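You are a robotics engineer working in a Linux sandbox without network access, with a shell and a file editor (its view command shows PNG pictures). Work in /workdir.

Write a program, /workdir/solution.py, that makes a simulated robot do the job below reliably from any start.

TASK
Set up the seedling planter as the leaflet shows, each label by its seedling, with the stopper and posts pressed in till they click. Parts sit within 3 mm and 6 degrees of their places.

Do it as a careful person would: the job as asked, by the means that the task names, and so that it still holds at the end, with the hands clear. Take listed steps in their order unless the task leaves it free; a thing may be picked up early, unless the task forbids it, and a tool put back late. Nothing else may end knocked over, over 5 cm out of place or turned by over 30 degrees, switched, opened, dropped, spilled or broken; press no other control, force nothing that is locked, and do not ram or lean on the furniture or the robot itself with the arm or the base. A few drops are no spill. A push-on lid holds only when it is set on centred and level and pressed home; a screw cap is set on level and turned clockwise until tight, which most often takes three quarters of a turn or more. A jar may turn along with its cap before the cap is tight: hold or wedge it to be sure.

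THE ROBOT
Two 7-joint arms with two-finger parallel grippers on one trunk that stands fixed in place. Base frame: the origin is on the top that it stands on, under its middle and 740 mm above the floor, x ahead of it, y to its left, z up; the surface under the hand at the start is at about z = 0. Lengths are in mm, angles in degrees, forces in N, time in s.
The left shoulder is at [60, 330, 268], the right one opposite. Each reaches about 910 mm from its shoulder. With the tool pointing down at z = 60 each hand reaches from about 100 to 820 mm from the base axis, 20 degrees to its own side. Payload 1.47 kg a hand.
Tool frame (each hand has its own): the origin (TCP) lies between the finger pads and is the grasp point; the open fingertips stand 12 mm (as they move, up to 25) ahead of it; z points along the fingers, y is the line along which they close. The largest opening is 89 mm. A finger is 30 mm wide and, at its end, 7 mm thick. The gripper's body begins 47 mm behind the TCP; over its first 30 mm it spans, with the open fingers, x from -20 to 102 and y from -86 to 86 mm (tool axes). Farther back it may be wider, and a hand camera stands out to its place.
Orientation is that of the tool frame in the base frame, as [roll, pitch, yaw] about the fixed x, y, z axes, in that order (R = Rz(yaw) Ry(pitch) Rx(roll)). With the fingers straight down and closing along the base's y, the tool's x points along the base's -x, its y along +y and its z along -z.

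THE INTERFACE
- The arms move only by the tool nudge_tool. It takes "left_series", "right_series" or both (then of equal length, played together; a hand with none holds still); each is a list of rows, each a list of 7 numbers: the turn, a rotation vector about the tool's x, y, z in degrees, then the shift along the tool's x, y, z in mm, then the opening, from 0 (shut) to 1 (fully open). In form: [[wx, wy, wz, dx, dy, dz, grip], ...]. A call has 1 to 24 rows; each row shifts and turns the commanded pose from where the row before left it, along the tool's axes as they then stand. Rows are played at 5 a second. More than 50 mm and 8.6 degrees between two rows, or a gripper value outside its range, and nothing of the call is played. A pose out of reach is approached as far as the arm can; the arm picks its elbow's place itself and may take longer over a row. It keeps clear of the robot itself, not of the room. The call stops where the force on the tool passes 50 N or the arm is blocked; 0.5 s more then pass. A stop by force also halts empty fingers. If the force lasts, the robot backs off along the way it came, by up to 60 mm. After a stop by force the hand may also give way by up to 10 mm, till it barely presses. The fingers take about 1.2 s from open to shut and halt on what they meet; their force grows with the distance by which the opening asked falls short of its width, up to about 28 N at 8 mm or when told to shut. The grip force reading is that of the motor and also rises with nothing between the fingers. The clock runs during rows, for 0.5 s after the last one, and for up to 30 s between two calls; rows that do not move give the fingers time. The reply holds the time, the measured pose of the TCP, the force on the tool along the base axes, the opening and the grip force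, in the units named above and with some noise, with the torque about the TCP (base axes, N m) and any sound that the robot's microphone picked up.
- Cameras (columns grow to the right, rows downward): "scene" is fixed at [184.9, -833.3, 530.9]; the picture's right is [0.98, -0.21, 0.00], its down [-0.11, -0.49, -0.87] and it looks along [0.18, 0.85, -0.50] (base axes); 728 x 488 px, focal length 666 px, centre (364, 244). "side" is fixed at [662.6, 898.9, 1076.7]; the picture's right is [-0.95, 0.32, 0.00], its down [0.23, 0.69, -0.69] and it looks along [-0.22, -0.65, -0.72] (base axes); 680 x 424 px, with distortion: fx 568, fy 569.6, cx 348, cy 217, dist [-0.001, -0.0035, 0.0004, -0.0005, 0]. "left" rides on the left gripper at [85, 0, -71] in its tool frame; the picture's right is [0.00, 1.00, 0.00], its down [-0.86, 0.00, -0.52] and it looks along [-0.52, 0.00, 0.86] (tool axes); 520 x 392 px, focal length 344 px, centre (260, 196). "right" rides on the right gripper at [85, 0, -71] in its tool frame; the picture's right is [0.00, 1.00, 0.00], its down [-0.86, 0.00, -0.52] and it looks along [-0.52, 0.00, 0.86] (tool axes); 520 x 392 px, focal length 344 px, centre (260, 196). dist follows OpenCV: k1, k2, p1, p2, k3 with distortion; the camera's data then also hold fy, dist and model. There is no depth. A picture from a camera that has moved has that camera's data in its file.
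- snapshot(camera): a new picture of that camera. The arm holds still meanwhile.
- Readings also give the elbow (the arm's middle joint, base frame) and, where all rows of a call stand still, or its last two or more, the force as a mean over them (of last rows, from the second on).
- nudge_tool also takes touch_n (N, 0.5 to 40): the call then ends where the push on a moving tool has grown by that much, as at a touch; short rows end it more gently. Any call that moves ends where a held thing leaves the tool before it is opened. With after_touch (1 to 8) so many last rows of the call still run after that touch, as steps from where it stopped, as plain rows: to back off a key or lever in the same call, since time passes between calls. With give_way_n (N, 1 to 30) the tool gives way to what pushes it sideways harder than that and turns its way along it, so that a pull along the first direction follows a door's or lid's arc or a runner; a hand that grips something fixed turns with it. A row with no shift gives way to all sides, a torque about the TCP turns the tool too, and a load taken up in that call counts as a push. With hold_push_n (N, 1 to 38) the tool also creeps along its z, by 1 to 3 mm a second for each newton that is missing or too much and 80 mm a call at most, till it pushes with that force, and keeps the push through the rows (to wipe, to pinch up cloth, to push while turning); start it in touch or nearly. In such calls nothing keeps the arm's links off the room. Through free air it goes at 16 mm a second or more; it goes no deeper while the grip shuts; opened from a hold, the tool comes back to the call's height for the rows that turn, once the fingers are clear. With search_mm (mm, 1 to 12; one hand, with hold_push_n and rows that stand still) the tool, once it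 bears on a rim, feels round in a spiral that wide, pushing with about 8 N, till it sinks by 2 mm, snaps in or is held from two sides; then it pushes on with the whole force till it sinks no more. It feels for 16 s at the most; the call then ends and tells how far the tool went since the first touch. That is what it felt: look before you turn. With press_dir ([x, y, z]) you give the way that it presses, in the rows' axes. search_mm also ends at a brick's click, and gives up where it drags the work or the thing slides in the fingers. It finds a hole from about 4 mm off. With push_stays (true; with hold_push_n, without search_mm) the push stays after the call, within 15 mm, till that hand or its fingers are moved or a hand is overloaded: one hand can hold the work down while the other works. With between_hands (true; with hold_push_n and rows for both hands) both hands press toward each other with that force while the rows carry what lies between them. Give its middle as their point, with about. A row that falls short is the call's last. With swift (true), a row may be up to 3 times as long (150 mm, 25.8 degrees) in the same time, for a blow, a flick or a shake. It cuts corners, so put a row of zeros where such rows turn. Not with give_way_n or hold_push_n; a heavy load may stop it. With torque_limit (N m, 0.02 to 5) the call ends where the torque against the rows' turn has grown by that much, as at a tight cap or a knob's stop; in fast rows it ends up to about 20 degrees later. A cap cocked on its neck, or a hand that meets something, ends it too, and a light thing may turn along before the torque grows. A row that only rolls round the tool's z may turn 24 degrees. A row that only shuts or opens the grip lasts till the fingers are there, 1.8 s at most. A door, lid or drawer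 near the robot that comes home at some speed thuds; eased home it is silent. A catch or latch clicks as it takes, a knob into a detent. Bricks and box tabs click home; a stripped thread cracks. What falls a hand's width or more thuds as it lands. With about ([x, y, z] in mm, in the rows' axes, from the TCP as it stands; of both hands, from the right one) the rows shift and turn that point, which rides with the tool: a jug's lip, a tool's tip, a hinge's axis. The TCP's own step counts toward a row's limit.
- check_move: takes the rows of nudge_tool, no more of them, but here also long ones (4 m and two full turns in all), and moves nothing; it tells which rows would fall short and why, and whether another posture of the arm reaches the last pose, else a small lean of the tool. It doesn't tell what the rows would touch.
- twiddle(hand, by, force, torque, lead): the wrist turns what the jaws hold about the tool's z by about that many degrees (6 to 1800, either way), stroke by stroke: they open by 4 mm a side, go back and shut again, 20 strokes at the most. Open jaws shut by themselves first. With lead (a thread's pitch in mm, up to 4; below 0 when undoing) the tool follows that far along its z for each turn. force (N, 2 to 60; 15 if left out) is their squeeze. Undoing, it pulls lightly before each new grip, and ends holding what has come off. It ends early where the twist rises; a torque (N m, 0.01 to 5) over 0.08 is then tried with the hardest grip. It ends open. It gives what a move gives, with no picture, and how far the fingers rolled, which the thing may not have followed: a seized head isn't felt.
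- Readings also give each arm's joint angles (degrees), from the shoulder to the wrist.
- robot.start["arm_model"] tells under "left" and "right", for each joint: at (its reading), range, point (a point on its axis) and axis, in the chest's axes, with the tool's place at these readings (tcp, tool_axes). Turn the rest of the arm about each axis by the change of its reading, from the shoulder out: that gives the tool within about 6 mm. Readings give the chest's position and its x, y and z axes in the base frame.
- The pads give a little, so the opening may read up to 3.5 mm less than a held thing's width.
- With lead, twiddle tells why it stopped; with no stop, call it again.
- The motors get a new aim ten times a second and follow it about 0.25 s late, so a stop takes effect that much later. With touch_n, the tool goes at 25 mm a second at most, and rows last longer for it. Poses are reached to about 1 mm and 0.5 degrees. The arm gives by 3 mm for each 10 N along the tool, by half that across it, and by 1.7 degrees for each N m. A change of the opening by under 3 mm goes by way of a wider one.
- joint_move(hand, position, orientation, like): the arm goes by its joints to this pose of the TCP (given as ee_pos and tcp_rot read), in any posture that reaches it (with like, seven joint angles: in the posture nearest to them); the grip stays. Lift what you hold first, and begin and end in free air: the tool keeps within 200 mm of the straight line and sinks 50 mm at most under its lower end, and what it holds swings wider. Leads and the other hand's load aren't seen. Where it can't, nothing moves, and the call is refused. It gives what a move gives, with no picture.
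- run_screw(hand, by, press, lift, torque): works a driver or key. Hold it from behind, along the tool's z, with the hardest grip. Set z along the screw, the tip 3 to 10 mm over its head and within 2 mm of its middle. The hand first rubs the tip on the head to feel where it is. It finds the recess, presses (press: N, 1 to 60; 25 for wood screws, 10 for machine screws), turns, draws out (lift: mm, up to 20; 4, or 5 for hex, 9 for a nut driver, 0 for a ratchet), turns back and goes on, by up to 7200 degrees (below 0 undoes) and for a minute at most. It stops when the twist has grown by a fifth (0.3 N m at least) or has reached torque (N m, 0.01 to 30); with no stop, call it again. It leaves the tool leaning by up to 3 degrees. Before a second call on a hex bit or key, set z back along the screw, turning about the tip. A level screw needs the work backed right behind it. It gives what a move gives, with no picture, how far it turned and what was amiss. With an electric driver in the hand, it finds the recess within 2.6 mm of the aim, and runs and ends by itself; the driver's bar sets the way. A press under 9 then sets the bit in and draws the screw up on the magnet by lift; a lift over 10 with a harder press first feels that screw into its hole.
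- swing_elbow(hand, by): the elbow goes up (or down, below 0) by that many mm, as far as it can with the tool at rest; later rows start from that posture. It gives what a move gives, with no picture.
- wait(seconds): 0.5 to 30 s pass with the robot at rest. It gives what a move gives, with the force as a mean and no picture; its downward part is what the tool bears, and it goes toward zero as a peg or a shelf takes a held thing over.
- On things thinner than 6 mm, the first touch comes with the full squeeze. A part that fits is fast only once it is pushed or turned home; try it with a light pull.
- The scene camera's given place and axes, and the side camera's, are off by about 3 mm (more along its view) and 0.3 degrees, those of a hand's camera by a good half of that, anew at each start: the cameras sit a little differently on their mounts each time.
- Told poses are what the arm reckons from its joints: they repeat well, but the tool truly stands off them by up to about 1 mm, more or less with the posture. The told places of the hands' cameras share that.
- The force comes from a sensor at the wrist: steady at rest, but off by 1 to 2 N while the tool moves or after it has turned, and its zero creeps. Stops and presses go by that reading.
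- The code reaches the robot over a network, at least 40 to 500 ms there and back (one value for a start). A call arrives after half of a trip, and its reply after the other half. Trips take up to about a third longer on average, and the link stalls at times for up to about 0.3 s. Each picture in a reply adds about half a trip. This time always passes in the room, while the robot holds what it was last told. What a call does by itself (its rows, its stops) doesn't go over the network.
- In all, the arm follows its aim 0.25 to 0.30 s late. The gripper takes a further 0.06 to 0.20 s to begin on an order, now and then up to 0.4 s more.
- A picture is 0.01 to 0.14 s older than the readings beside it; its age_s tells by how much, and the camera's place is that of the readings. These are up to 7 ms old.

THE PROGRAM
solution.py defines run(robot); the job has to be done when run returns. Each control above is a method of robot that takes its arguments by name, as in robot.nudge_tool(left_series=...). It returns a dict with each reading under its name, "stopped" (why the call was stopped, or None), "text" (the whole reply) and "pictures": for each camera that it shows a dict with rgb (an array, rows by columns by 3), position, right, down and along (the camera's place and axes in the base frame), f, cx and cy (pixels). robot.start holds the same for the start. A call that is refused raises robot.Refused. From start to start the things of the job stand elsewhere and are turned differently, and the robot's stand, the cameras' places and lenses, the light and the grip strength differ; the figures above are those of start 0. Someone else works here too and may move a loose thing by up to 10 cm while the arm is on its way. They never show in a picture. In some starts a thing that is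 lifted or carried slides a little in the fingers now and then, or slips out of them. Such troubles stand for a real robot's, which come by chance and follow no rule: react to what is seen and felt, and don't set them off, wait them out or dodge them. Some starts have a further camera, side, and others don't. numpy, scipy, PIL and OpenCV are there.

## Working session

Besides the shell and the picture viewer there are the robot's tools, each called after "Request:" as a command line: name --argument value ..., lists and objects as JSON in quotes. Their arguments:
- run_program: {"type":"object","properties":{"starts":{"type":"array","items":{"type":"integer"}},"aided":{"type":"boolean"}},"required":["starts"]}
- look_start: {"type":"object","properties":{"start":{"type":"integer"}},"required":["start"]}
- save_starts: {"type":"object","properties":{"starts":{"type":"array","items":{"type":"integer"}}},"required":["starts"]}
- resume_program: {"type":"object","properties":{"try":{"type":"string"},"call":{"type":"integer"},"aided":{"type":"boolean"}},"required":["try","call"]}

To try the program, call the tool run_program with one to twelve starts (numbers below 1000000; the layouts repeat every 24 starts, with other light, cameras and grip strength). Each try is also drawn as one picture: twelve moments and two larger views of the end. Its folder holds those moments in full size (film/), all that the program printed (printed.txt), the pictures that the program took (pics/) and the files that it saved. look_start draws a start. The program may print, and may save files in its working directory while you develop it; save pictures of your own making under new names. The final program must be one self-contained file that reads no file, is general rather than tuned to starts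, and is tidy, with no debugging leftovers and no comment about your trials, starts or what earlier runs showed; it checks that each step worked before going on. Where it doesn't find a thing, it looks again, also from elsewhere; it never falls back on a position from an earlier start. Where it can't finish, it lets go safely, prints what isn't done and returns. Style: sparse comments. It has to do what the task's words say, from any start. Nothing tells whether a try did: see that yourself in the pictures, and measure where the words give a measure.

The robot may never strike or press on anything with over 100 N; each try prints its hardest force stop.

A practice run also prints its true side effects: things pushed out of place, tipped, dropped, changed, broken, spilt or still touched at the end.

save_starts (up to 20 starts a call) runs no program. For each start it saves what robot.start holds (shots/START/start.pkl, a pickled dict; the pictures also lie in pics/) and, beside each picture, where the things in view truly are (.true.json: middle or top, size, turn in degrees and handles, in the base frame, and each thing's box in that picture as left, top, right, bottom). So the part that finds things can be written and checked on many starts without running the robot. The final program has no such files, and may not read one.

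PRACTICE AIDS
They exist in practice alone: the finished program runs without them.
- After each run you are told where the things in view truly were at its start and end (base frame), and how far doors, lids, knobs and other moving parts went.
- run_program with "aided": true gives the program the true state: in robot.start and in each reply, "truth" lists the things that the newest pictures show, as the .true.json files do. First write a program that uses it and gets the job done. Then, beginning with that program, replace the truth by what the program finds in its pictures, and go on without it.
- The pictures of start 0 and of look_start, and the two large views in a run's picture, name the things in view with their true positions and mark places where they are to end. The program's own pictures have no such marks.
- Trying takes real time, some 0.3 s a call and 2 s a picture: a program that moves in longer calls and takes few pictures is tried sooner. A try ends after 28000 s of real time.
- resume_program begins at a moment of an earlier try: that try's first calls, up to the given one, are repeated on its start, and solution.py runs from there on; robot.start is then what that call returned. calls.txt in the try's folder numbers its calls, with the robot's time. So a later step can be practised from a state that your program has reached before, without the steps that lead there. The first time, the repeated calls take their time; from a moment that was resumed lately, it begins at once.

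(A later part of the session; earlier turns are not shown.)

```bash
cd /workdir && cat src/50_finding.py src/55_fallen.py src/60_planning.py
```

```text
# ---------------------------------------------------------------- finding things

# Log of red over green, of green over blue and of brightness, against the table's: none, full, full, none.
COLOURS = {"white": [(-0.25, -0.15, 0.02, 0.1), (-0.3, -0.2, 0.02, 0.12), (0.05, 0.45, 8, 9)],
           "black": [(-0.3, -0.2, 0.06, 0.14), (-0.35, -0.22, 0.02, 0.12), (-9, -8, -0.8, 0.0)],
           "metal": [(-0.25, -0.15, 0.08, 0.16), (-0.3, -0.2, 0.08, 0.18), (-1.3, -0.8, 8, 9)],
           "wood": [(0.02, 0.07, 0.28, 0.38), (0.1, 0.18, 0.5, 0.62), (-1.6, -1.0, 8, 9)],
           "clay": [(-0.1, 0.38, 8, 9), (0.08, 0.16, 0.6, 0.9), (-9, -8, 8, 9)],
           "blue": [(-9, -8, -0.16, -0.08), (-9, -8, -0.3, -0.2), (-9, -8, 8, 9)],
           "basil": [(-9, -8, -0.12, -0.04), (0.1, 0.25, 8, 9), (-9, -8, 8, 9)],
           "radish": [(0.1, 0.2, 0.6, 0.8), (-0.45, -0.3, 0.02, 0.1), (-1.6, -1.0, 8, 9)],
           "squash": [(-0.08, 0.0, 0.3, 0.42), (0.45, 0.62, 8, 9), (-1.6, -1.0, 8, 9)]}
KINDRED_COLOURS = {"wood", "clay"}, {"white", "metal"}
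CELL = 3.0


def streaks(light):
    """Where the picture runs smooth in one direction, as a rod does and the table's grain does not."""
    dy, dx = np.gradient(light)
    xx, xy, yy = (cv2.GaussianBlur(product, (0, 0), 2.2) for product in (dx * dx, dx * dy, dy * dy))
    directed = np.hypot(xx - yy, 2 * xy)
    rough = np.sqrt(abs(xx + yy - directed))
    return (np.interp(directed / (xx + yy + 1e-9), (0.4, 0.75), (0, 1))
            * np.interp(rough / (np.percentile(rough, 60) + 1e-9), (0.6, 1.1), (1, 0)))


def colour_map(view, colour):
    light = np.log(cv2.GaussianBlur(view.rgb, (0, 0), 0.8) / (view.camera.tint * view.grey[1]) + 0.04)
    features = light[..., 0] - light[..., 1], light[..., 1] - light[..., 2], light.max(2)
    likeness = np.prod([np.interp(f, ramp, (0, 1, 1, 0)) for f, ramp in zip(features, COLOURS[colour])], 0)
    return (likeness * streaks(light.mean(2)) if colour == "metal" else likeness).astype(np.float32)


def uncovered(view, solids):
    free = np.ones(view.rgb.shape[:2], np.float32)
    for solid in [*solids, *view.screens]:
        points = solid.points(100)
        points = points[apply(inverse(view.pose), points)[:, 2] > 15]
        if len(points) > 2:
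            cv2.fillConvexPoly(free, cv2.convexHull(np.rint(view.project(points)).astype(np.int32)), 0)
    return cv2.erode(free, np.ones((5, 5)))


def template(kind, pose, levels):
    """For each level, weights on the cells inside the posed kind and, negative, on those just outside its outline."""
    rim = max(3, int(np.sqrt(kind.radius * np.ptp(levels)) / 12))
    half = int(kind.radius / CELL) + rim + 2
    axis = np.arange(-half, half + 1) * CELL
    gaps = np.array([np.min([solid.at(pose).distance(plane(axis, axis, z)) for solid in kind.body], 0) for z in levels])
    plan = np.zeros(gaps.shape[1:], np.uint8)
    for solid in kind.body:
        cv2.fillConvexPoly(plan, cv2.convexHull(np.rint(solid.at(pose).corners()[:, :2] / CELL + half).astype(np.int32)), 1)
    inside, outside = gaps < 1, (cv2.dilate(plan, None, iterations=rim) > plan) & (gaps < rim * CELL + 16)
    return inside / inside.sum() - outside / outside.sum()


def likely_poses(thing, tilt, views, area, covered):
    """Poses within an area (two corners) at which the thing's colour fills its shape and ends there; the best first."""
    kind = thing.kind
    xs, ys = (np.arange(low, high, CELL) for low, high in zip(*area))
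    rest = kind.resting(turn(x=tilt))
    levels = np.ptp(apply(rest, kind.points)[:, 2]) * np.array([0.06, 0.35, 0.65])
    sums = np.zeros((len(levels), len(ys), len(xs), 2))
    for view in views:
        free = uncovered(view, covered)
        both = np.dstack([colour_map(view, thing.colour) * free, free])
        for total, z in zip(sums, levels):
            points = plane(xs, ys, z)
            weight = np.interp(length(points - place_of(view.pose)), (500, 900), (1, 0.05))
            total += cv2.remap(both, view.project(points).clip(-9, 9999).astype(np.float32), None, cv2.INTER_LINEAR) * weight[..., None]
    layers = ((sums[..., 0] + 0.05) / (sums[..., 1] + 0.2)).astype(np.float32)
    yaws = np.linspace(0, 360, 1 if kind.round and tilt % 180 == 0 else 4 * int(np.clip(kind.radius / 9, 6, 18)), endpoint=False)
    if kind is LEAFLET:
        yaws = yaws[abs(yaws - 270) < 60]
    elif not tilt:
        yaws = yaws[yaws < 180]
    scores = np.array([sum(cv2.filter2D(layer, -1, weights) for layer, weights in zip(layers, template(kind, turn(z=yaw) @ rest, levels)))
                       for yaw in yaws])
    best = scores.max(0)
    peaks = np.argwhere((best == cv2.dilate(best, None, iterations=4 + int(kind.radius / 20))) & (best > 0.15))
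    return [(best[row, column], upright(xs[column], ys[row], 0, yaws[scores[:, row, column].argmax()]) @ rest)
            for row, column in sorted(peaks, key=lambda peak: -best[tuple(peak)])[:6]]


def look_alikes(thing, others):
    """The solids that could be taken for the thing by their colour."""
    alike = [other for other in others
             if other.kind is LEAFLET or {other.colour, thing.colour} in ({thing.colour}, *KINDRED_COLOURS)]
    return STAND + solids_of(alike) + [solid.at(other.pose) for other in alike for solid in other.kind.body]


def search_standing(thing, views, area, others):
    """The pose on the table, out of those that the colours suggest, whose edges show best, with a score for it."""
    kind, best = thing.kind, (0.0, None)
    solids = solids_of(others) + [solid.at(other.pose) for other in others for solid in other.kind.body[:1]]
    loose = 3 + kind.radius * np.sqrt(kind.height) / 150
    for tilt in kind.rests if kind in (STOPPER, CUP) else (0,):
        for fill, rough in likely_poses(thing, tilt, views, area, look_alikes(thing, others)):
            if fill + 0.95 < best[0]:
                break
            middle, near = shift(*apply(rough, kind.middle)), clearest(views, kind, rough, solids)
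            for angle in (0, 180) if tilt % 180 or len(kind.turns) == 1 else (0,):
                fit = Fit(middle @ turn(z=angle) @ inverse(middle) @ rough, 0, 0)
                for spread in (loose, loose / 3):
                    fit = fit_edges(kind, fit.pose, near, standing_spread(kind, spread), solids)
                is_free = clearance(apply(fit.pose, [kind.middle]), 0, solids) > -3
                if fit.found >= 8 and fill + fit.share > best[0] and is_free:
                    best = fill + fit.share, fit.pose
    return best


def clearest(views, kind, pose, solids):
    worth = [len(kind.visible_edges(pose, view, solids)) / length(place_of(view.pose - pose)) for view in views]
    return [views[i] for i in np.argsort(worth)[:-6:-1]]


def standing_spread(kind, sideways):
    return sideways, sideways, 0.4, 0.1, 0.1, np.degrees(sideways / kind.radius)


def colour_share(colour, points, views, solids):
    """How much of the colour the views show at the points; None if they are hidden."""
    seen = [(view, points[view.sees(points, solids)]) for view in views]
    values = [sample(colour_map(view, colour), view.project(shown)) for view, shown in seen if len(shown)]
    return np.concatenate(values).mean() if values else None


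def plate_is_in_front(pose, views, solids):
    """Whether the name plate is on the -y wall of a trough at this pose; None if neither wall shows."""
    votes = []
    for side in (-1, 1):
        facing = [view for view in views if side * apply(inverse(pose), place_of(view.pose))[1] > 55 + 0.3 * view.pose[2, 3]]
        middle, beside = (colour_share("clay", apply(pose, grid(xs, [56 * side], (27, 31, 35))), facing, solids)
                          for xs in (range(-45, 46, 5), (-110, -95, -80, 80, 95, 110)))
        if middle is not None and beside is not None:
            votes.append(side * (middle - 0.5 * beside))
    return sum(votes) > 0 if abs(sum(votes)) > 0.2 else None
# ---------------------------------------------------------------- finding a part that lies anyhow

PATCHES = 250


def skin(solids, margin):
    """Patches of the surface that lies margin outside the solids: their middles, and their normals times area."""
    def gap(points):
        return np.min([solid.distance(points) for solid in solids], 0) - margin

    corners = np.vstack([solid.corners() for solid in solids])
    low, high, count = corners.min(0) - margin - 1, corners.max(0) + margin + 1, 200000
    points = np.random.default_rng(0).uniform(low, high, (count, 3))
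    points, area = points[abs(gap(points)) < 0.5], np.prod(high - low) / count
    normals = unit(np.stack([gap(points + step) - gap(points) for step in 0.01 * np.eye(3)], 1))
    spacing = np.sqrt(area * len(points) / PATCHES)
    _, patch = np.unique(np.rint(np.c_[points / spacing, 0.8 * normals]), axis=0, return_inverse=True)
    sums = np.zeros((patch.max() + 1, 7))
    np.add.at(sums, patch.ravel(), np.c_[points, normals, np.ones(len(points))])
    return (sums[:, :3] / sums[:, 6:]).astype(np.float32), (sums[:, 3:6] * area).astype(np.float32)


class Silhouettes:
    """Rates poses of a thing by how well its colour fills their outline in the views, and ends there."""

    def __init__(self, thing, views, others):
        self.kind, self.views, self.maps = thing.kind, views, []
        corners = np.vstack([solid.corners() for solid in self.kind.body])
        self.size, self.middle = np.ptp(corners, axis=0), (corners.min(0) + corners.max(0)) / 2
        self.skins = [skin(self.kind.body, margin) for margin in (0, 3 + np.median(self.size) / 6)]
        self.area = length(self.skins[0][1]).sum()
        for view in views:
            free, scale = uncovered(view, look_alikes(thing, others)), view.focal / view.pose[2, 3]
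            colour = cv2.morphologyEx(colour_map(view, thing.colour), cv2.MORPH_CLOSE, None, iterations=round(3 * scale))
            both = cv2.GaussianBlur(np.dstack([colour * free, free]), (0, 0), 0.45 * scale * np.sqrt(self.area / PATCHES))
            ahead = apply(view.pose, view.rays(plane(*(np.arange(0.5, n, 2) for n in view.size), 0)[..., :2]))
            depth = np.min([solid.met_at(ahead, place_of(view.pose)) for solid in STAND + solids_of(others)], 0)
            depth = cv2.resize(depth.clip(0, 2000), free.shape[::-1], interpolation=cv2.INTER_NEAREST)
            self.maps.append(np.dstack([both, depth]).astype(np.float32))

    def evidence(self, poses, points):
        """For each view: the colour at the posed points, how far it counts, and whether the points are unhidden."""
        for view, image in zip(self.views, self.maps):
            moves = (inverse(view.pose) @ poses).astype(np.float32)
            x, y, z = (moves[:, :3, :3] @ points.T + moves[:, :3, 3:]).transpose(1, 0, 2)
            u, v = (float(view.focal) * a / np.maximum(z, 1) + float(c) for a, c in zip((x, y), view.centre))
            colour, free, depth = cv2.split(cv2.remap(image, u, v, cv2.INTER_LINEAR))
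            yield view, colour, free, z < depth + 3

    def fill(self, poses):
        sums = np.zeros((2, 3, len(poses)))
        for total, (points, areas) in zip(sums, self.skins):
            for view, colour, free, unhidden in self.evidence(poses, points):
                sight = unit((inverse(poses) @ view.pose)[:, :3, 3] - self.middle).astype(np.float32)
                facing = (sight @ areas.T).clip(0)
                total += [(facing * part).sum(1) for part in (colour * unhidden, free * unhidden, colour)]
        (explained, shown, _), (_, _, around) = sums
        sunk = -(poses[:, 2, :3] @ self.kind.points.T).min(1) - poses[:, 2, 3]
        return (1.7 * explained - 0.7 * around) / (shown + 0.03 * len(self.views) * self.area) - 0.05 * (sunk - 1).clip(0)

    def spots(self, area):
        """The points over an area (two corners) at which the views agree most on a patch of the colour."""
        axes = [np.arange(low, high, 7.0) for low, high in (*zip(*area), (3, 130 + self.kind.radius * 0.7))]
        floor = plane(axes[0], axes[1], 0)
        levels = np.array([shift(z=z) for z in axes[2]])
        votes = sum((2 * colour - free) * unhidden
                    for _, colour, free, unhidden in self.evidence(levels, floor.reshape(-1, 3).astype(np.float32)))
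        votes = votes.reshape(len(levels), *floor.shape[:2]).clip(0)
        votes = gaussian_filter(votes, 0.7) - gaussian_filter(votes, np.median(self.size) / 7 + 1)
        level, row, column = np.unravel_index(np.argsort(-votes.ravel())[:int(8 * self.kind.radius)], votes.shape)
        return floor[row, column] + axes[2][level, None] * UP

    def likely_poses(self, area):
        """Breeds poses from random ones; returns the best that differ from each other."""
        dice, count, centred = np.random.default_rng(0), 3000, shift(*-self.middle)
        tilts = np.where(dice.random(count) < 0.5, dice.choice([0, *self.kind.rests], count), dice.uniform(0, 180, count))
        angles = np.c_[dice.uniform(0, 360, count), tilts, dice.uniform(0, 360, count) * (dice.random(count) < 0.6)]
        turns = Rotation.from_euler("ZXZ", angles, degrees=True).as_rotvec(degrees=True)
        poses = nudged(np.c_[dice.choice(self.spots(area), count), turns])
        spread = np.r_[self.size / 6 + 2, [600 / np.delete(self.size, axis).max() + 3 for axis in range(3)]]
        for kept, scatter in zip((80, 60, 50, 40, 30, 30, 20, 20, 20, 20), np.geomspace(1, 0.15, 10)):
            poses = poses[np.argsort(-self.fill(poses @ centred))[:kept]]
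            changes = scatter * spread * dice.normal(size=(kept, 20, 6)) * (dice.random((kept, 20, 6)) < 0.5)
            changes[:, 0] = 0
            brood = poses[:, None] @ nudged(changes.reshape(-1, 6)).reshape(kept, 20, 4, 4)
            poses = brood[np.arange(kept), self.fill(brood.reshape(-1, 4, 4) @ centred).reshape(kept, 20).argmax(1)]
        chosen = []
        for pose in poses[np.argsort(-self.fill(poses @ centred))]:
            if all(length(place_of(pose - other)) > 8 or abs(pose[:3, 2] @ other[:3, 2]) < 0.95 for other in chosen):
                chosen.append(pose)
        flips = [np.eye(4), turn(x=180)] + [turn(y=180), turn(z=180)] * (self.kind is DECK)
        return [pose @ flip @ centred for pose in chosen[:5] for flip in flips]


def search_fallen(thing, views, area, others, hunches, guesses=()):
    """The best of the poses that the colours suggest and of those given as hunches, with a score for it."""
    kind, solids, fits = thing.kind, solids_of(others), []
    silhouettes = Silhouettes(thing, views, others)
    spread = np.r_[silhouettes.size / 50 + 1.5, [250 / np.delete(silhouettes.size, axis).max() for axis in range(3)]]
    for pose in [*hunches, *guesses, *silhouettes.likely_poses(area)]:
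        for scale in (0.3, 0.2) if len(fits) < len(hunches) else (1, 0.4):
            fit = fit_edges(kind, pose, views, scale * spread, solids, pose @ shift(*kind.middle))
            pose = fit.pose
        fits.append(fit)
    poses, found, shown = map(np.array, zip(*fits))
    fills = silhouettes.fill(poses)
    ranks = fills + (found - 0.35 * shown) / (found.max() + 10) + 0.1 * (np.arange(len(fits)) < len(hunches))
    firm = solids_of(other for other in others if kind not in (CUP, SEEDLING) or other.kind not in (DECK, CUP))
    for i, pose in enumerate(poses):
        ranks[i] += 0.1 * clearance(apply(pose, kind.points)[:, None], 0, firm, 0.0).mean()
        if kind is SEEDLING:
            ranks[i] += 0.5 * (colour_share("basil", apply(pose, grid((-6, 0, 6), (-6, 0, 6), (80, 83))), views, solids) or 0)
    best = ranks.argmax()
    pose = poses[best]
    if kind.round and 5 < tilt_of(pose) < 175:
        pose = pose @ turn(z=np.degrees(np.arctan2(pose[2, 1], pose[2, 0])))
    return fills[best] + found[best] / (shown[best] + 5), pose
# ---------------------------------------------------------------- choosing hands, grips and places

TABLE = block(3000, 3000, -100, 0)
CARRYING_HEIGHT, STAND_OFF = 110, 80
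MEETING_PLACES = np.array([(420, 0, 230), (450, 0, 330), (400, -120, 330), (400, 120, 330), (480, 0, 430)])
Stance = collections.namedtuple("Stance", "cost hand grip tool lift joints room")


def looking_at(point, distance, yaw, pitch):
    pose = pointing_down([0, 0, 0], yaw, pitch)
    return shift(*(point - apply(pose @ CAMERA_MOUNT, [0, 0, distance]))) @ pose


def cheapest(choices):
    return min(filter(None, choices), key=lambda choice: choice[0], default=None)


def stance_at(hand, kind, pose, grip, solids, leans=(0,)):
    """The way to hold a part at a pose, and to come down on it, that leaves the most room; None if there is none."""
    arm = hand.arm
    pivots = [(lean, shift(0, -np.sign(lean) * grip.width / 2, -fingertip(grip.width))) for lean in leans]
    tools = np.array([pose @ turn(z=angle) @ grip.tool @ inverse(pivot) @ turn(x=lean) @ pivot
                      for angle in kind.turns for lean, pivot in pivots])
    balls = hand_balls(grip.width + 8)
    lowest = (tools[:, 2, :3] @ balls[:, :3].T - balls[:, 3]).min(1) + tools[:, 2, 3]
    tools, lowest = (part[(tools[:, 2, 2] < -0.68) & (lowest > 0.2)] for part in (tools, lowest))
    if not len(tools):
        return None
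    ways = UP - tools[:, 2:3, 1] * tools[:, :3, 1]
    height = max(kind.depth + 50, CARRYING_HEIGHT - apply(pose, kind.points)[:, 2].min())
    lifts = nudged(np.c_[height * ways / ways[:, 2:], 0 * ways])
    path = np.array([tools + (lifts @ tools - tools) * share for share in (0, 0.1, 0.25, 0.5, 0.75, 1)])
    centres, radii = balls[:, :3] @ np.swapaxes(path[..., :3, :3], -1, -2) + path[..., None, :3, 3], balls[:, 3]
    tall = [solid for solid in solids if solid.corners()[:, 2].max() > lowest.min()]
    fingers = clearance(centres[:, :, radii == 0], 0, tall).min(0)
    sight = np.linspace((lifts @ tools @ CAMERA_MOUNT)[:, :3, 3], tools[:, :3, 3] - 15 * UP, 12, axis=1)
    awkward = (20 / (abs(fingers) + 0.5) + 2 * (clearance(sight, 0, tall) < 5)
               + 60 * abs(tools[:, 2, 1]) + 20 * (1 + tools[:, 2, 2]))
    if not (fingers > 1).any():
        return None
    which, swivels = grid(np.flatnonzero(fingers > 1), (0, -35, 35, -70, 70)).astype(int).T
    tools, lifts = tools[which], lifts[which]
    above, reached = arm.postures(lifts @ tools, swivels)
    down, arrived = arm.reach(tools, above)
    centres, radii = hand.outline(np.linspace(down, above, 4), grip.width + 10)
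    bulk = clearance(centres[:, :, radii > 0], radii[radii > 0], [TABLE, *solids]).min(0)
    itself = hand.self_clearance(centres[::3], radii, hand.other.outline(hand.other.parked, FULL_GAP)).min(0)
    stretch = length((lifts @ tools)[:, :3, 3] - 250 * tools[:, :3, 2] - arm.shoulder)
    cost = (awkward[which] + 60 / (abs(bulk) + 2) + 120 / (abs(itself) + 2) + 30 / (abs(arm.slack(down)) + 1)
            + abs(swivels) / 40 + (above[:, 6] / 150) ** 2 + (stretch - 560).clip(0) / 40 + reluctance(hand, above))
    cost[~(reached & arrived & (bulk > 3) & (itself > 5) & (arm.slack(down) > 3))] = np.inf
    best = cost.argmin()
    if np.isinf(cost[best]):
        return None
    room = min(fingers[which[best]], bulk[best])
    return Stance(cost[best] + grip.cost / 2, hand, grip, tools[best], lifts[best], above[best], room)


def reluctance(hand, postures):
    """A cost for postures like those that the robot has refused."""
    places = hand.arm.pose(postures)[..., :3, 3]
    return sum(100 * (abs(postures - joints).max(-1) < 25) + 30 * (length(places - place_of(hand.arm.pose(joints))) < 70)
               for joints in hand.refused)


def plan_carry(hands, kind, pose, goal, solids):
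    """The stances for taking and for setting a part.

    Where one hand cannot do both, they belong to different hands; where the part can only be got out of a tight
    spot, there is none for setting it.
    """
    plan, leans = None, (0, -10, 10) if kind in (BAR, DECK) else (0,)
    for grip, hand in itertools.product(kind.grips, hands):
        if not plan or plan[0] > 6 + grip.cost:
            take = stance_at(hand, kind, pose, grip, solids, leans)
            leave = take and stance_at(hand, kind, goal, grip, solids)
            plan = cheapest([plan, leave and (take.cost + leave.cost, take, leave)])
    for hand in hands if not plan or plan[0] > 40 else ():
        take = cheapest(stance_at(hand, kind, pose, grip, solids) for grip in kind.handles)
        leave = take and cheapest(stance_at(hand.other, kind, goal, grip, solids) for grip in kind.grips)
        plan = cheapest([plan, leave and (take.cost + leave.cost + 20, take, leave)])
    if not plan:
        take = cheapest(stance_at(hand, kind, pose, grip, solids, (0,) if kind.round else (0, -12, 12))
                        for grip, hand in itertools.product(kind.holds, hands))
        return take, None
    return plan[1:]


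def plan_meeting(giver, thing, grips, solids):
    """Where the giver should offer what it holds, the taker's tool against that, and both arms' postures."""
    taker, kind, choices = giver.other, thing.kind, []
    takings = np.array([turn(z=angle) @ grip.tool for grip in grips for angle in kind.turns if angle % 90 == 0])
    for place, rise, spin in itertools.product(MEETING_PLACES, (90, 45), range(0, 360, 45)):
        offered = shift(*place * [1, giver.side, 1]) @ turn(x=rise * giver.side) @ turn(z=spin)
        giving = offered @ inverse(thing.local)
        own = giver.posture_for(giving, solids)
        if own is None:
            continue
        theirs, their_radii = giver.outline(own, giver.opening + 10)
        waiting, reached = taker.arm.postures(offered @ takings @ shift(z=-STAND_OFF), np.zeros(len(takings)))
        closed, arrived = taker.arm.reach(offered @ takings, waiting)
        centres, radii = taker.outline(closed, grips[0].width + 16)
        girths = radii[:, None] + their_radii
        apart = (length(centres[:, :, None] - theirs) - girths)[:, girths > 0].min(1)
        room = np.minimum(clearance(*taker.outline(waiting, FULL_GAP), solids + STAND), apart)
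        for i in np.flatnonzero(reached & arrived & (room > 10) & (taker.arm.slack(closed) > 4)):
            cost = 300 / room[i] + place[2] / 50 + strain(giver, own) + strain(taker, waiting[i])
            choices.append((cost, giving, own, takings[i], waiting[i]))
    if not choices:
        raise NoWay("the hands cannot meet")
    return cheapest(choices)[1:]


def strain(hand, joints):
    return 60 / hand.arm.slack(joints) + max(joints[3] - 125, 0) / 2 + abs(joints[4:]).sum() / 100 + reluctance(hand, joints)


def vantages(hand, points, distance, pitch, solids):
    """Poses and postures that show the points best, each from another side."""
    screens = finger_solids(hand.opening) + [solid.at(hand.held.local) for solid in (hand.held.kind.solids if hand.held else ())]
    choices = []
    for yaw, aside in itertools.product(range(0, 360, 30), (0, -130, 130) if hand.held else (0,)):
        pose = looking_at(points.mean(0), distance, yaw, pitch) @ shift(y=aside)
        joints = hand.posture_for(pose, solids)
        if joints is not None:
            local = apply(inverse(pose @ CAMERA_MOUNT), points)
            seen = (abs(local[:, :2]) < local[:, 2:] * [0.72, 0.54]).all(1)
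            for solid in [*(screen.at(pose) for screen in screens), *STAND, *hand.arm.column]:
                seen &= ~solid.hides(points, place_of(pose @ CAMERA_MOUNT))
            choices.append((abs(joints - hand.joints).max() / 2000 - seen.mean(), yaw, pose, joints))
    while choices:
        _, yaw, pose, joints = cheapest(choices)
        yield pose, joints
        choices = [choice for choice in choices if abs(wrap(choice[1] - yaw)) > 80]
```

```bash
cd /workdir && cat src/70_scene.py src/80_job.py
```

```text
# ---------------------------------------------------------------- keeping track of the table

WHOLE_TABLE, FAR_SIDE = ((-150, -850), (850, 850)), ((350, -850), (950, 850))
SWEEP = [(300, 640, 80, 31), (430, 430, 0, 31), (330, 150, -10, 0), (330, 130, -90, 31),
         (370, 170, -150, 0), (400, 400, -100, -10), (380, 380, 120, -10)]
SEARCH_SPOTS = grid((180, 470), (-480, -170, 170, 480), [0])


class Scene:
    def __init__(self, hands):
        self.hands = hands
        trough = Thing("trough", TROUGH, "clay")
        deck = Thing("deck", DECK, "white", trough, shift(z=58))
        stopper = Thing("stopper", STOPPER, "blue", deck, shift(114, 12, 1))
        cups = [Thing("net cup", CUP, "black", deck, shift(x, 12, -30)) for x in BEDS.values()]
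        seedlings = [Thing(f"{plant} seedling", SEEDLING, plant, cup, shift(z=4)) for plant, cup in zip(BEDS, cups)]
        self.labels = [Thing(f"{plant} label", LABEL, plant, deck, shift(x, -38, 11)) for plant, x in BEDS.items()]
        self.posts = [Thing("post", POST, "metal", trough, shift(x, 0, 64)) for x in ENDS]
        bar = Thing("light bar", BAR, "white", trough, shift(z=223.5))
        self.parts = [deck, stopper, *cups, *seedlings, *self.labels, *self.posts, bar]
        self.standing = [Thing("leaflet", LEAFLET, "white"), trough, deck, bar, Thing("label holder", LABEL_HOLDER, "wood"),
                         Thing("post holder", POST_HOLDER, "wood"), stopper, *cups, *seedlings]

    def others(self, *but):
        return [thing for thing in self.standing + self.posts + self.labels
                if thing.local is not None and thing not in but and thing.host not in self.hands]

    def solids(self, *but):
        return solids_of(self.others(*but))

    def obstacles(self):
        """What a travelling arm keeps clear of; low things may have been moved anywhere."""
        all_known = all(thing.local is not None for thing in self.standing)
        return [TABLE.at(shift(z=CARRYING_HEIGHT - 20 if all_known else 190)), *self.solids()]

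    def go(self, hand, pose, joints=None):
        hand.other.park(self.obstacles())
        hand.travel(pose, self.obstacles(), joints)

    def look(self, hand):
        view = hand.look()
        if hand.held:
            self.measure_load(hand, view)
            view.screens += hand.held.solids()
        return view

    def look_at(self, hand, points, distance, pitch, count):
        views = []
        hand.other.park(self.obstacles())
        for pose, joints in itertools.islice(vantages(hand, points, distance, pitch, self.obstacles()), count):
            with contextlib.suppress(NoWay):
                self.go(hand, pose, joints)
                views.append(self.look(hand))
        return views

    def sweep(self, hand, lap):
        views = []
        for x, y, yaw, pitch in SWEEP:
            with contextlib.suppress(NoWay):
                self.go(hand, looking_at([x - 50 * lap, (y + 30 * lap) * hand.side, 0], 520, (yaw + 35 * lap) * hand.side, pitch))
                views.append(self.look(hand))
        return views

    def survey(self):
        for lap in range(3):
            views = []
            for hand in self.hands:
                own = self.sweep(hand, lap)
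                if lap == 0:
                    hand.camera.calibrate(own, (330, 300 * hand.side))
                views += own
            missing = [thing.name for thing in self.standing
                       if not self.find_standing(thing, views, FAR_SIDE if thing.kind is LEAFLET else WHOLE_TABLE) and thing.local is None]
            if not missing:
                return
        raise Trouble("not found: " + ", ".join(missing))

    def find_standing(self, thing, views, area):
        """Looks in the views for a thing that stands on the table; returns whether it was found."""
        others = [other for other in self.others(thing) if not thing.carries(other)]
        kind, solids = thing.kind, solids_of(others)
        score, pose = search_standing(thing, views, area, others)
        if score < 0.78:
            return False
        if kind is TROUGH:
            forward = plate_is_in_front(pose, views, solids)
            if forward is None and thing.local is None:
                return False
            if not (pose[:3, 0] @ thing.pose[:3, 0] > 0 if forward is None else forward):
                pose = pose @ turn(z=180)
        if kind is LABEL_HOLDER and pose[0, 1] < 0:
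            pose = pose @ turn(z=180)
        if thing.local is None and not self.fill_holder(thing, pose, views, solids):
            return False
        thing.host, thing.local = None, pose
        return True

    def fill_holder(self, holder, pose, views, solids):
        """Finds what stands in a holder; returns whether it is all there."""
        slots = {}
        if holder.kind is LABEL_HOLDER:
            faces = {x: apply(pose, grid(x + np.arange(-14, 15, 7), [0], (25, 31, 38))) for x in (-80, 0, 80)}
            for label in self.labels:
                share, x = max((colour_share(label.colour, face, views, solids) or 0, x) for x, face in faces.items())
                slots[label] = share, shift(x, 0, 7)
        if holder.kind is POST_HOLDER:
            for post, x in zip(self.posts, (65, 0)):
                slots[post] = fit_edges(POST, pose @ shift(x, 0, 8), views, (1, 1, 1, 0.5, 0.5, 0.1), solids).share, shift(x, 0, 8)
        if any(share < 0.25 for share, _ in slots.values()):
            return False
        for thing, (_, local) in slots.items():
            thing.host, thing.local = holder, local
        return True

    def seek(self, thing):
        """Finds a thing that was moved or fell, and whatever else has left its place near it."""
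        last = place_of(thing.pose) * [1, 1, 0]
        for spot in [last, *sorted(SEARCH_SPOTS, key=lambda spot: length(spot - last))]:
            views = self.look_over(spot + grid((-120, 0, 120), (-120, 0, 120), [20]), 440)
            area = spot[:2] - 280, spot[:2] + 280
            self.review([other for other in self.others() if other.carries(thing)], views)
            if views and self.find_again(thing, views, area):
                return self.review(self.others(thing), views)
        raise Hopeless(f"the {thing.name} cannot be found")

    def look_over(self, points, distance):
        """Views of the points from three sides."""
        views = []
        hands = sorted(self.hands, key=lambda hand: length(hand.arm.shoulder - points.mean(0)) + 300 * bool(hand.held))
        for farther, hand in itertools.product((0, 60, 120), hands):
            if len(views) < 2:
                if not hand.held:
                    hand.set_gap(FULL_GAP)
                views += self.look_at(hand, points, distance + farther, 0 if hand.held else 8, 3)
        return views

    def review(self, things, views):
        for thing in things:
            fit = fit_edges(thing.kind, thing.pose, views, standing_spread(thing.kind, 1), self.solids(thing))
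            if fit.shown > 12 and fit.share < 0.4:
                self.find_again(thing, views, (thing.pose[:2, 3] - 220, thing.pose[:2, 3] + 220))

    def find_again(self, thing, views, area):
        """Looks for a thing in the views, then from close by; returns whether it was found."""
        if thing not in self.parts:
            return self.find_standing(thing, views, (area[0] - 100, area[1] + 100))
        kind, others = thing.kind, [other for other in self.others(thing) if not thing.carries(other)]
        hunches = [part.goal for part in self.parts if part.kind is kind and (part is thing or part.host is not part.base)]
        hunches += [pose for pose in (thing.taken_from, thing.pose) if pose is not None]
        score, pose = search_fallen(thing, views, area, others, hunches)
        if score < 0.65:
            return False
        middle = apply(pose, kind.middle)[:2]
        views = self.look_over(apply(pose, kind.points), 240 + 0.7 * kind.radius) or views
        reach = kind.radius + 20
        score, pose = search_fallen(thing, views, (middle - reach, middle + reach), others, hunches, [pose])
        if score < 0.8:
            return False
        thing.host, thing.local, thing.fallen = None, pose, True
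        if thing.is_seated():
            thing.rest_on(thing.base)
        return True

    def measure(self, thing, views):
        """Refines the pose of a thing, and of what carries it, from close by."""
        kind, solids = thing.kind, self.solids(thing)
        if thing.host and kind is not DECK:
            self.measure(thing.host, views)
            fit = fit_edges(kind, thing.pose, views, (0.5, 0.5, 0.3, 0.5, 0.5, 1), self.solids(thing))
            if fit.share > 0.4:
                thing.pose = fit.pose
            return
        for sideways in (2, 8):
            spread = standing_spread(kind, sideways)
            if thing.fallen and not thing.host:
                spread = sideways / 2, sideways / 2, 0.5, 0.5, 0.5, spread[5]
            fit = fit_edges(kind, thing.pose, views, spread, solids)
            if fit.shown < 8 and sideways == 2:
                return
            if fit.share > 0.5 and fit.found >= 6:
                base = thing.host or thing
                base.pose = fit.pose @ inverse(thing.pose) @ base.pose
                return
        raise Lost(thing)

    def measure_load(self, hand, view):
        """Finds how a part sits in the fingers, in which it may have slid."""
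        thing, pads = hand.held, view.tool @ shift(z=15)
        steady, slid = (fit_edges(thing.kind, view.tool @ hand.hold, [view], spread, self.solids(), pads)
                        for spread in ((0.6, 0.6, 0.6, 0.5, 0.5, 0.4), (2, 1, 5, 3, 6, 2)))
        apart = length(apply(slid.pose, thing.kind.points) - apply(steady.pose, thing.kind.points)).max()
        margin = 0 if apart > 2.2 else 0.1
        has_slid = slid.found >= max(steady.found * (1 + margin), 6) and slid.share > steady.share + margin
        thing.local = inverse(view.tool) @ (slid if has_slid else steady).pose
        if has_slid:
            hand.hold = thing.local
# ---------------------------------------------------------------- the job

CLICKING, WIDE = (STOPPER, POST), (DECK, BAR)


def pecks(kind, lap):
    """Sideways offsets, in the seat's axes, at which to feel for a hole; wider with each lap."""
    radius = 1.1 * (1 + (lap - 1) % 3)
    if kind is BAR:
        around = [(-1.4 * radius, 0), (1.4 * radius, 0), (0, -radius), (0, radius)]
    else:
        around = [(radius * np.cos(angle), radius * np.sin(angle)) for angle in np.radians(range(30 * (lap % 2), 360, 60))]
    return [(0, 0), *(around if lap else ())]


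class Job:
    def __init__(self, robot):
        self.body = Body(robot)
        self.hands = self.body.hands
        self.scene = Scene(self.hands)
        self.done = set()

    def left_to_do(self):
        return [part for part in self.scene.parts if part not in self.done or part.host is not part.base]

    def work(self):
        scene = self.scene
        for hand in self.hands:
            hand.glide(shift(z=max(380 - hand.aim[2, 3], 0)) @ hand.aim, 45)
        self.withdraw()
        scene.survey()
        for _ in range(2 * len(scene.parts)):
            if not self.left_to_do():
                scene.review(scene.others(), scene.look_over(apply(scene.parts[0].pose, TROUGH.points), 450))
            if not self.left_to_do():
                return
            part = self.left_to_do()[0]
            self.install(part)
            self.done.add(part)
            print(f"The {part.name} is in place.")

    def install(self, thing):
        clicks, laps, lost = self.body.clicks, itertools.count(), []
        for _ in range(14):
            try:
                for hand in self.hands:
                    self.rise(hand)
                while lost:
                    self.scene.seek(lost[-1])
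                    lost.pop()
                if thing.host is thing.base and (thing.kind not in CLICKING or self.body.clicks > clicks):
                    return
                if thing.host not in self.hands:
                    self.fetch(thing)
                self.put(thing, next(laps))
            except Trouble as trouble:
                print(f"Setting the {thing.name}: {trouble}.")
                if isinstance(trouble, Lost) and trouble.thing not in lost:
                    lost.append(trouble.thing)
        raise Hopeless(f"the {thing.name} could not be set")

    def rise(self, hand):
        """Lifts a hand straight up till it is free to travel."""
        for _ in range(8):
            if clearance(*hand.outline(hand.joints), self.scene.obstacles()) > 12:
                break
            hand.glide(shift(z=30) @ hand.aim, 8)

    def fetch(self, thing):
        scene = self.scene
        take, leave = plan_carry(self.hands, thing.kind, thing.pose, thing.goal, scene.solids(thing))
        if not take:
            raise Hopeless(f"no hand has room to take the {thing.name}")
        if leave and thing.kind in WIDE:
            self.measure_trough(leave.hand, thing.base)
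        self.take(thing, take)
        if not leave or (leave.hand is not take.hand and not self.hand_over(thing, leave.grip)):
            raise Lost(self.set_aside(take.hand), "was laid down for a better grip")

    def measure_trough(self, hand, trough):
        """Looks at the trough from its sides, as a wide part hides it from above."""
        self.scene.measure(trough, self.scene.look_at(hand, apply(trough.pose, grid(ENDS, (-50, 0, 50), [76])), 380, 0, 2))

    def take(self, thing, stance):
        hand, scene, width = stance.hand, self.scene, stance.grip.width
        grip, way = inverse(thing.pose) @ stance.tool, unit(place_of(stance.lift))
        by_the_edges = thing.kind is LABEL and width > 10
        hand.set_gap(width + 2 * np.clip(stance.room / 2 + 2, 3, 5 if by_the_edges else 9))
        scene.go(hand, stance.lift @ stance.tool, stance.joints)
        for height in (35, 0):
            before = thing.pose
            scene.measure(thing, [scene.look(hand)])
            if thing.kind.round:
                thing.pose = thing.pose @ turn(z=yaw_of(inverse(thing.pose) @ before))
            tool = thing.pose @ grip
            if length(place_of(tool - stance.tool)) > 4 + stance.room / 2:
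                raise Trouble("it has shifted")
            if height:
                hand.move(shift(*(height + 30) * way) @ tool, 20)
                hand.move(shift(*height * way) @ tool, 5, touch_n=5)
        near = shift(*18 * way)
        aim = inverse(near) @ hand.settle(near @ tool, -way) if stance.room < 4 or thing.kind is BAR else tool
        hand.move(near @ aim, 5, touch_n=5)
        hand.glide(shift(*-3 * by_the_edges * way) @ aim, 2 if by_the_edges else 4, touch_n=3)
        if place_of(hand.pose - tool) @ way > 4:
            raise Lost(thing, "is out of the fingers' reach")
        thing.taken_from = thing.pose
        thing.pose = shift(*tool[:3, 1] * (place_of(hand.pose - tool) @ tool[:3, 1])) @ thing.pose
        hand.grasp(thing, width)
        hand.move(shift(*20 * way) @ hand.aim, 4)
        hand.move(stance.lift @ tool, 15)

    def hand_over(self, thing, grip):
        """Passes a part that lay the wrong way up to the other hand, which takes it by its top; returns whether it did."""
        giver, taker, scene = thing.host, thing.host.other, self.scene
        scene.look(giver)
        taker.set_gap(grip.width + 16)
        for _ in range(4):
            with contextlib.suppress(NoWay):
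                giving, giver_joints, tool, taker_joints = plan_meeting(giver, thing, [grip], scene.obstacles())
                scene.go(giver, giving, giver_joints)
                taker.travel(thing.pose @ tool @ shift(z=-STAND_OFF), scene.obstacles(), taker_joints)
                break
        else:
            return False
        fingers = [finger.at(giver.pose) for finger in finger_solids(giver.opening)]
        try:
            for distance, spread in ((40, 2), (0, 1)):
                if distance:
                    scene.look(giver)
                fit = fit_edges(thing.kind, thing.pose, [taker.look()], [spread] * 3 + [spread / 2] * 3, fingers)
                if fit.share > 0.4:
                    thing.pose = fit.pose
                taker.move(thing.pose @ tool @ shift(z=-distance), 5, touch_n=5)
            taker.grasp(thing, grip.width)
            giver.let_go()
        except Trouble:
            if thing.host not in self.hands:
                raise
        finally:
            taker.glide(taker.aim @ shift(z=-STAND_OFF - thing.kind.height / 2 - 20), 10)
        thing.host.other.park(scene.obstacles())
        return thing.host is taker

    def put(self, thing, lap):
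        hand, scene, kind = thing.host, self.scene, thing.kind
        if lap and kind in WIDE:
            self.measure_trough(hand, thing.base)
        stance = stance_at(hand, kind, thing.goal, Grip(inverse(thing.local), hand.width, 0), scene.solids())
        if not stance or lap % 5 == 4:
            raise Lost(self.set_aside(hand), "was laid down for a better grip")
        spin = turn(z=15 * round(yaw_of(inverse(thing.goal) @ stance.tool @ thing.local) / 15))
        scene.go(hand, stance.lift @ stance.tool, stance.joints)
        scene.measure(thing.base, [scene.look(hand)])
        if length(place_of(thing.goal @ spin @ inverse(thing.local) - stance.tool)) > max(stance.room, 12):
            raise Trouble("it or its place has shifted")
        clicks = self.body.clicks
        if not any(self.lower(hand, thing.goal @ spin, offset) for offset in pecks(kind, lap)):
            hand.move(shift(z=40) @ hand.aim, 10)
            raise Trouble("it does not go in")
        for force in (10, 16) if kind in CLICKING else ():
            if self.body.clicks == clicks:
                hand.press(force)
        hand.let_go()
        hand.move(stance.lift @ hand.aim, 12)
        if kind in CLICKING and self.body.clicks == clicks:
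            self.press_home(hand, thing)
        self.check(hand, thing)

    def lower(self, hand, goal, offset):
        """Lowers the held part into its seat; returns whether it went in, and lifts it off again if not."""
        thing, kind, clicks = hand.held, hand.held.kind, self.body.clicks
        tool, entry = shift(*goal[:3, :2] @ offset) @ goal @ inverse(thing.local), shift(z=kind.depth + 3)
        if hand.aim[2, 3] > (entry @ tool)[2, 3] + 20:
            hand.move(shift(z=20) @ entry @ tool, 15)
        hand.glide(shift(z=-6) @ inverse(entry) @ hand.settle(entry @ tool), 2.5, touch_n=4)
        if self.body.clicks > clicks or (kind not in CLICKING and -3.5 < hand.pose[2, 3] - tool[2, 3] < 2):
            return True
        self.scene.look(hand)
        for _ in range(3):
            *aside, high = place_of(thing.pose - goal)
            if length(aside) > 4.5 or not -3.5 < high < (5 if kind in WIDE else kind.depth - 3):
                break
            if high < max(5, kind.depth / 4):
                return True
            hand.press(7)
            hand.glide(shift(z=goal[2, 3] - thing.pose[2, 3] - 3) @ hand.aim, 2.5, touch_n=3)
        hand.move(shift(z=(entry @ goal)[2, 3] + 10 - thing.pose[2, 3]) @ hand.aim, 4)
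        self.scene.look(hand)
        return False

    def press_home(self, hand, thing):
        """Presses on top of a part with the shut fingertips."""
        above = hand.aim
        top = pointing_down(apply(thing.goal, UP * thing.kind.height), yaw_of(above)) @ shift(z=-fingertip(0))
        hand.set_gap(0)
        hand.move(shift(z=10) @ top, 10)
        hand.glide(shift(z=-6) @ top, 2, touch_n=4)
        if abs(hand.pose[2, 3] - top[2, 3] - 1) < 5:
            hand.press(30)
        hand.move(above, 10)

    def check(self, hand, thing):
        """Looks whether a part that was let go sits in its seat."""
        scene, views = self.scene, [self.scene.look(hand)]
        thing.pose = thing.goal
        with contextlib.suppress(Lost):
            scene.measure(thing.base, [] if thing.kind in WIDE else views)
        fit = fit_edges(thing.kind, thing.goal, views, (0.8, 0.8, 3, 1.5, 1.5, 1), scene.solids(thing), thing.goal)
        thing.pose = fit.pose
        if fit.share < 0.45 or not thing.is_seated():
            raise Lost(thing, "does not look seated")
        thing.host, thing.local = thing.base, thing.seat

    def set_aside(self, hand):
        """Lays what a hand holds on a clear part of the table, and returns it."""
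        thing, scene = hand.held, self.scene
        kind, grip = thing.kind, Grip(inverse(thing.local), hand.width, 0)
        solids = scene.solids() + STAND + hand.arm.column + [solid.at(scene.parts[0].base.pose) for solid in TROUGH.body]
        spots = [upright(x, y, 0, yaw) for x, y, yaw in grid(range(200, 561, 40), range(-480, 481, 40), range(0, 360, 45))]
        for drop, attitude in itertools.product((1, 8, 20), [*(turn(x=tilt) for tilt in kind.rests), thing.taken_from]):
            poses = shift(z=drop) @ spots @ kind.resting(attitude)
            room = clearance(np.array([apply(pose, kind.points) for pose in poses]), 0, solids)
            for i in np.argsort(length(poses[:, :2, 3] - [380, 200 * hand.side]) / 10 - room)[:24:3]:
                stance = room[i] > 5 and stance_at(hand, kind, poses[i], grip, scene.solids())
                if stance:
                    scene.go(hand, stance.lift @ stance.tool, stance.joints)
                    hand.glide(shift(z=-drop - 3) @ stance.tool, 4, touch_n=3)
                    hand.let_go()
                    hand.move(stance.lift @ hand.aim, 8)
                    return thing
        raise Trouble(f"there is no room to put the {thing.name} down")

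    def withdraw(self):
        for hand in sorted(self.hands, key=lambda hand: -hand.side * hand.pose[1, 3]):
            with contextlib.suppress(Trouble):
                self.rise(hand)
                if hand.held:
                    self.set_aside(hand)
            with contextlib.suppress(Trouble):
                hand.park(self.scene.obstacles())


def run(robot):
    job = Job(robot)
    try:
        job.work()
    except (Hopeless, Trouble) as trouble:
        print(f"Stopping: {trouble}.")
    job.withdraw()
    missing = ", ".join(part.name for part in job.left_to_do())
    print(f"Not done: {missing}." if missing else "The planter is set up.")
```

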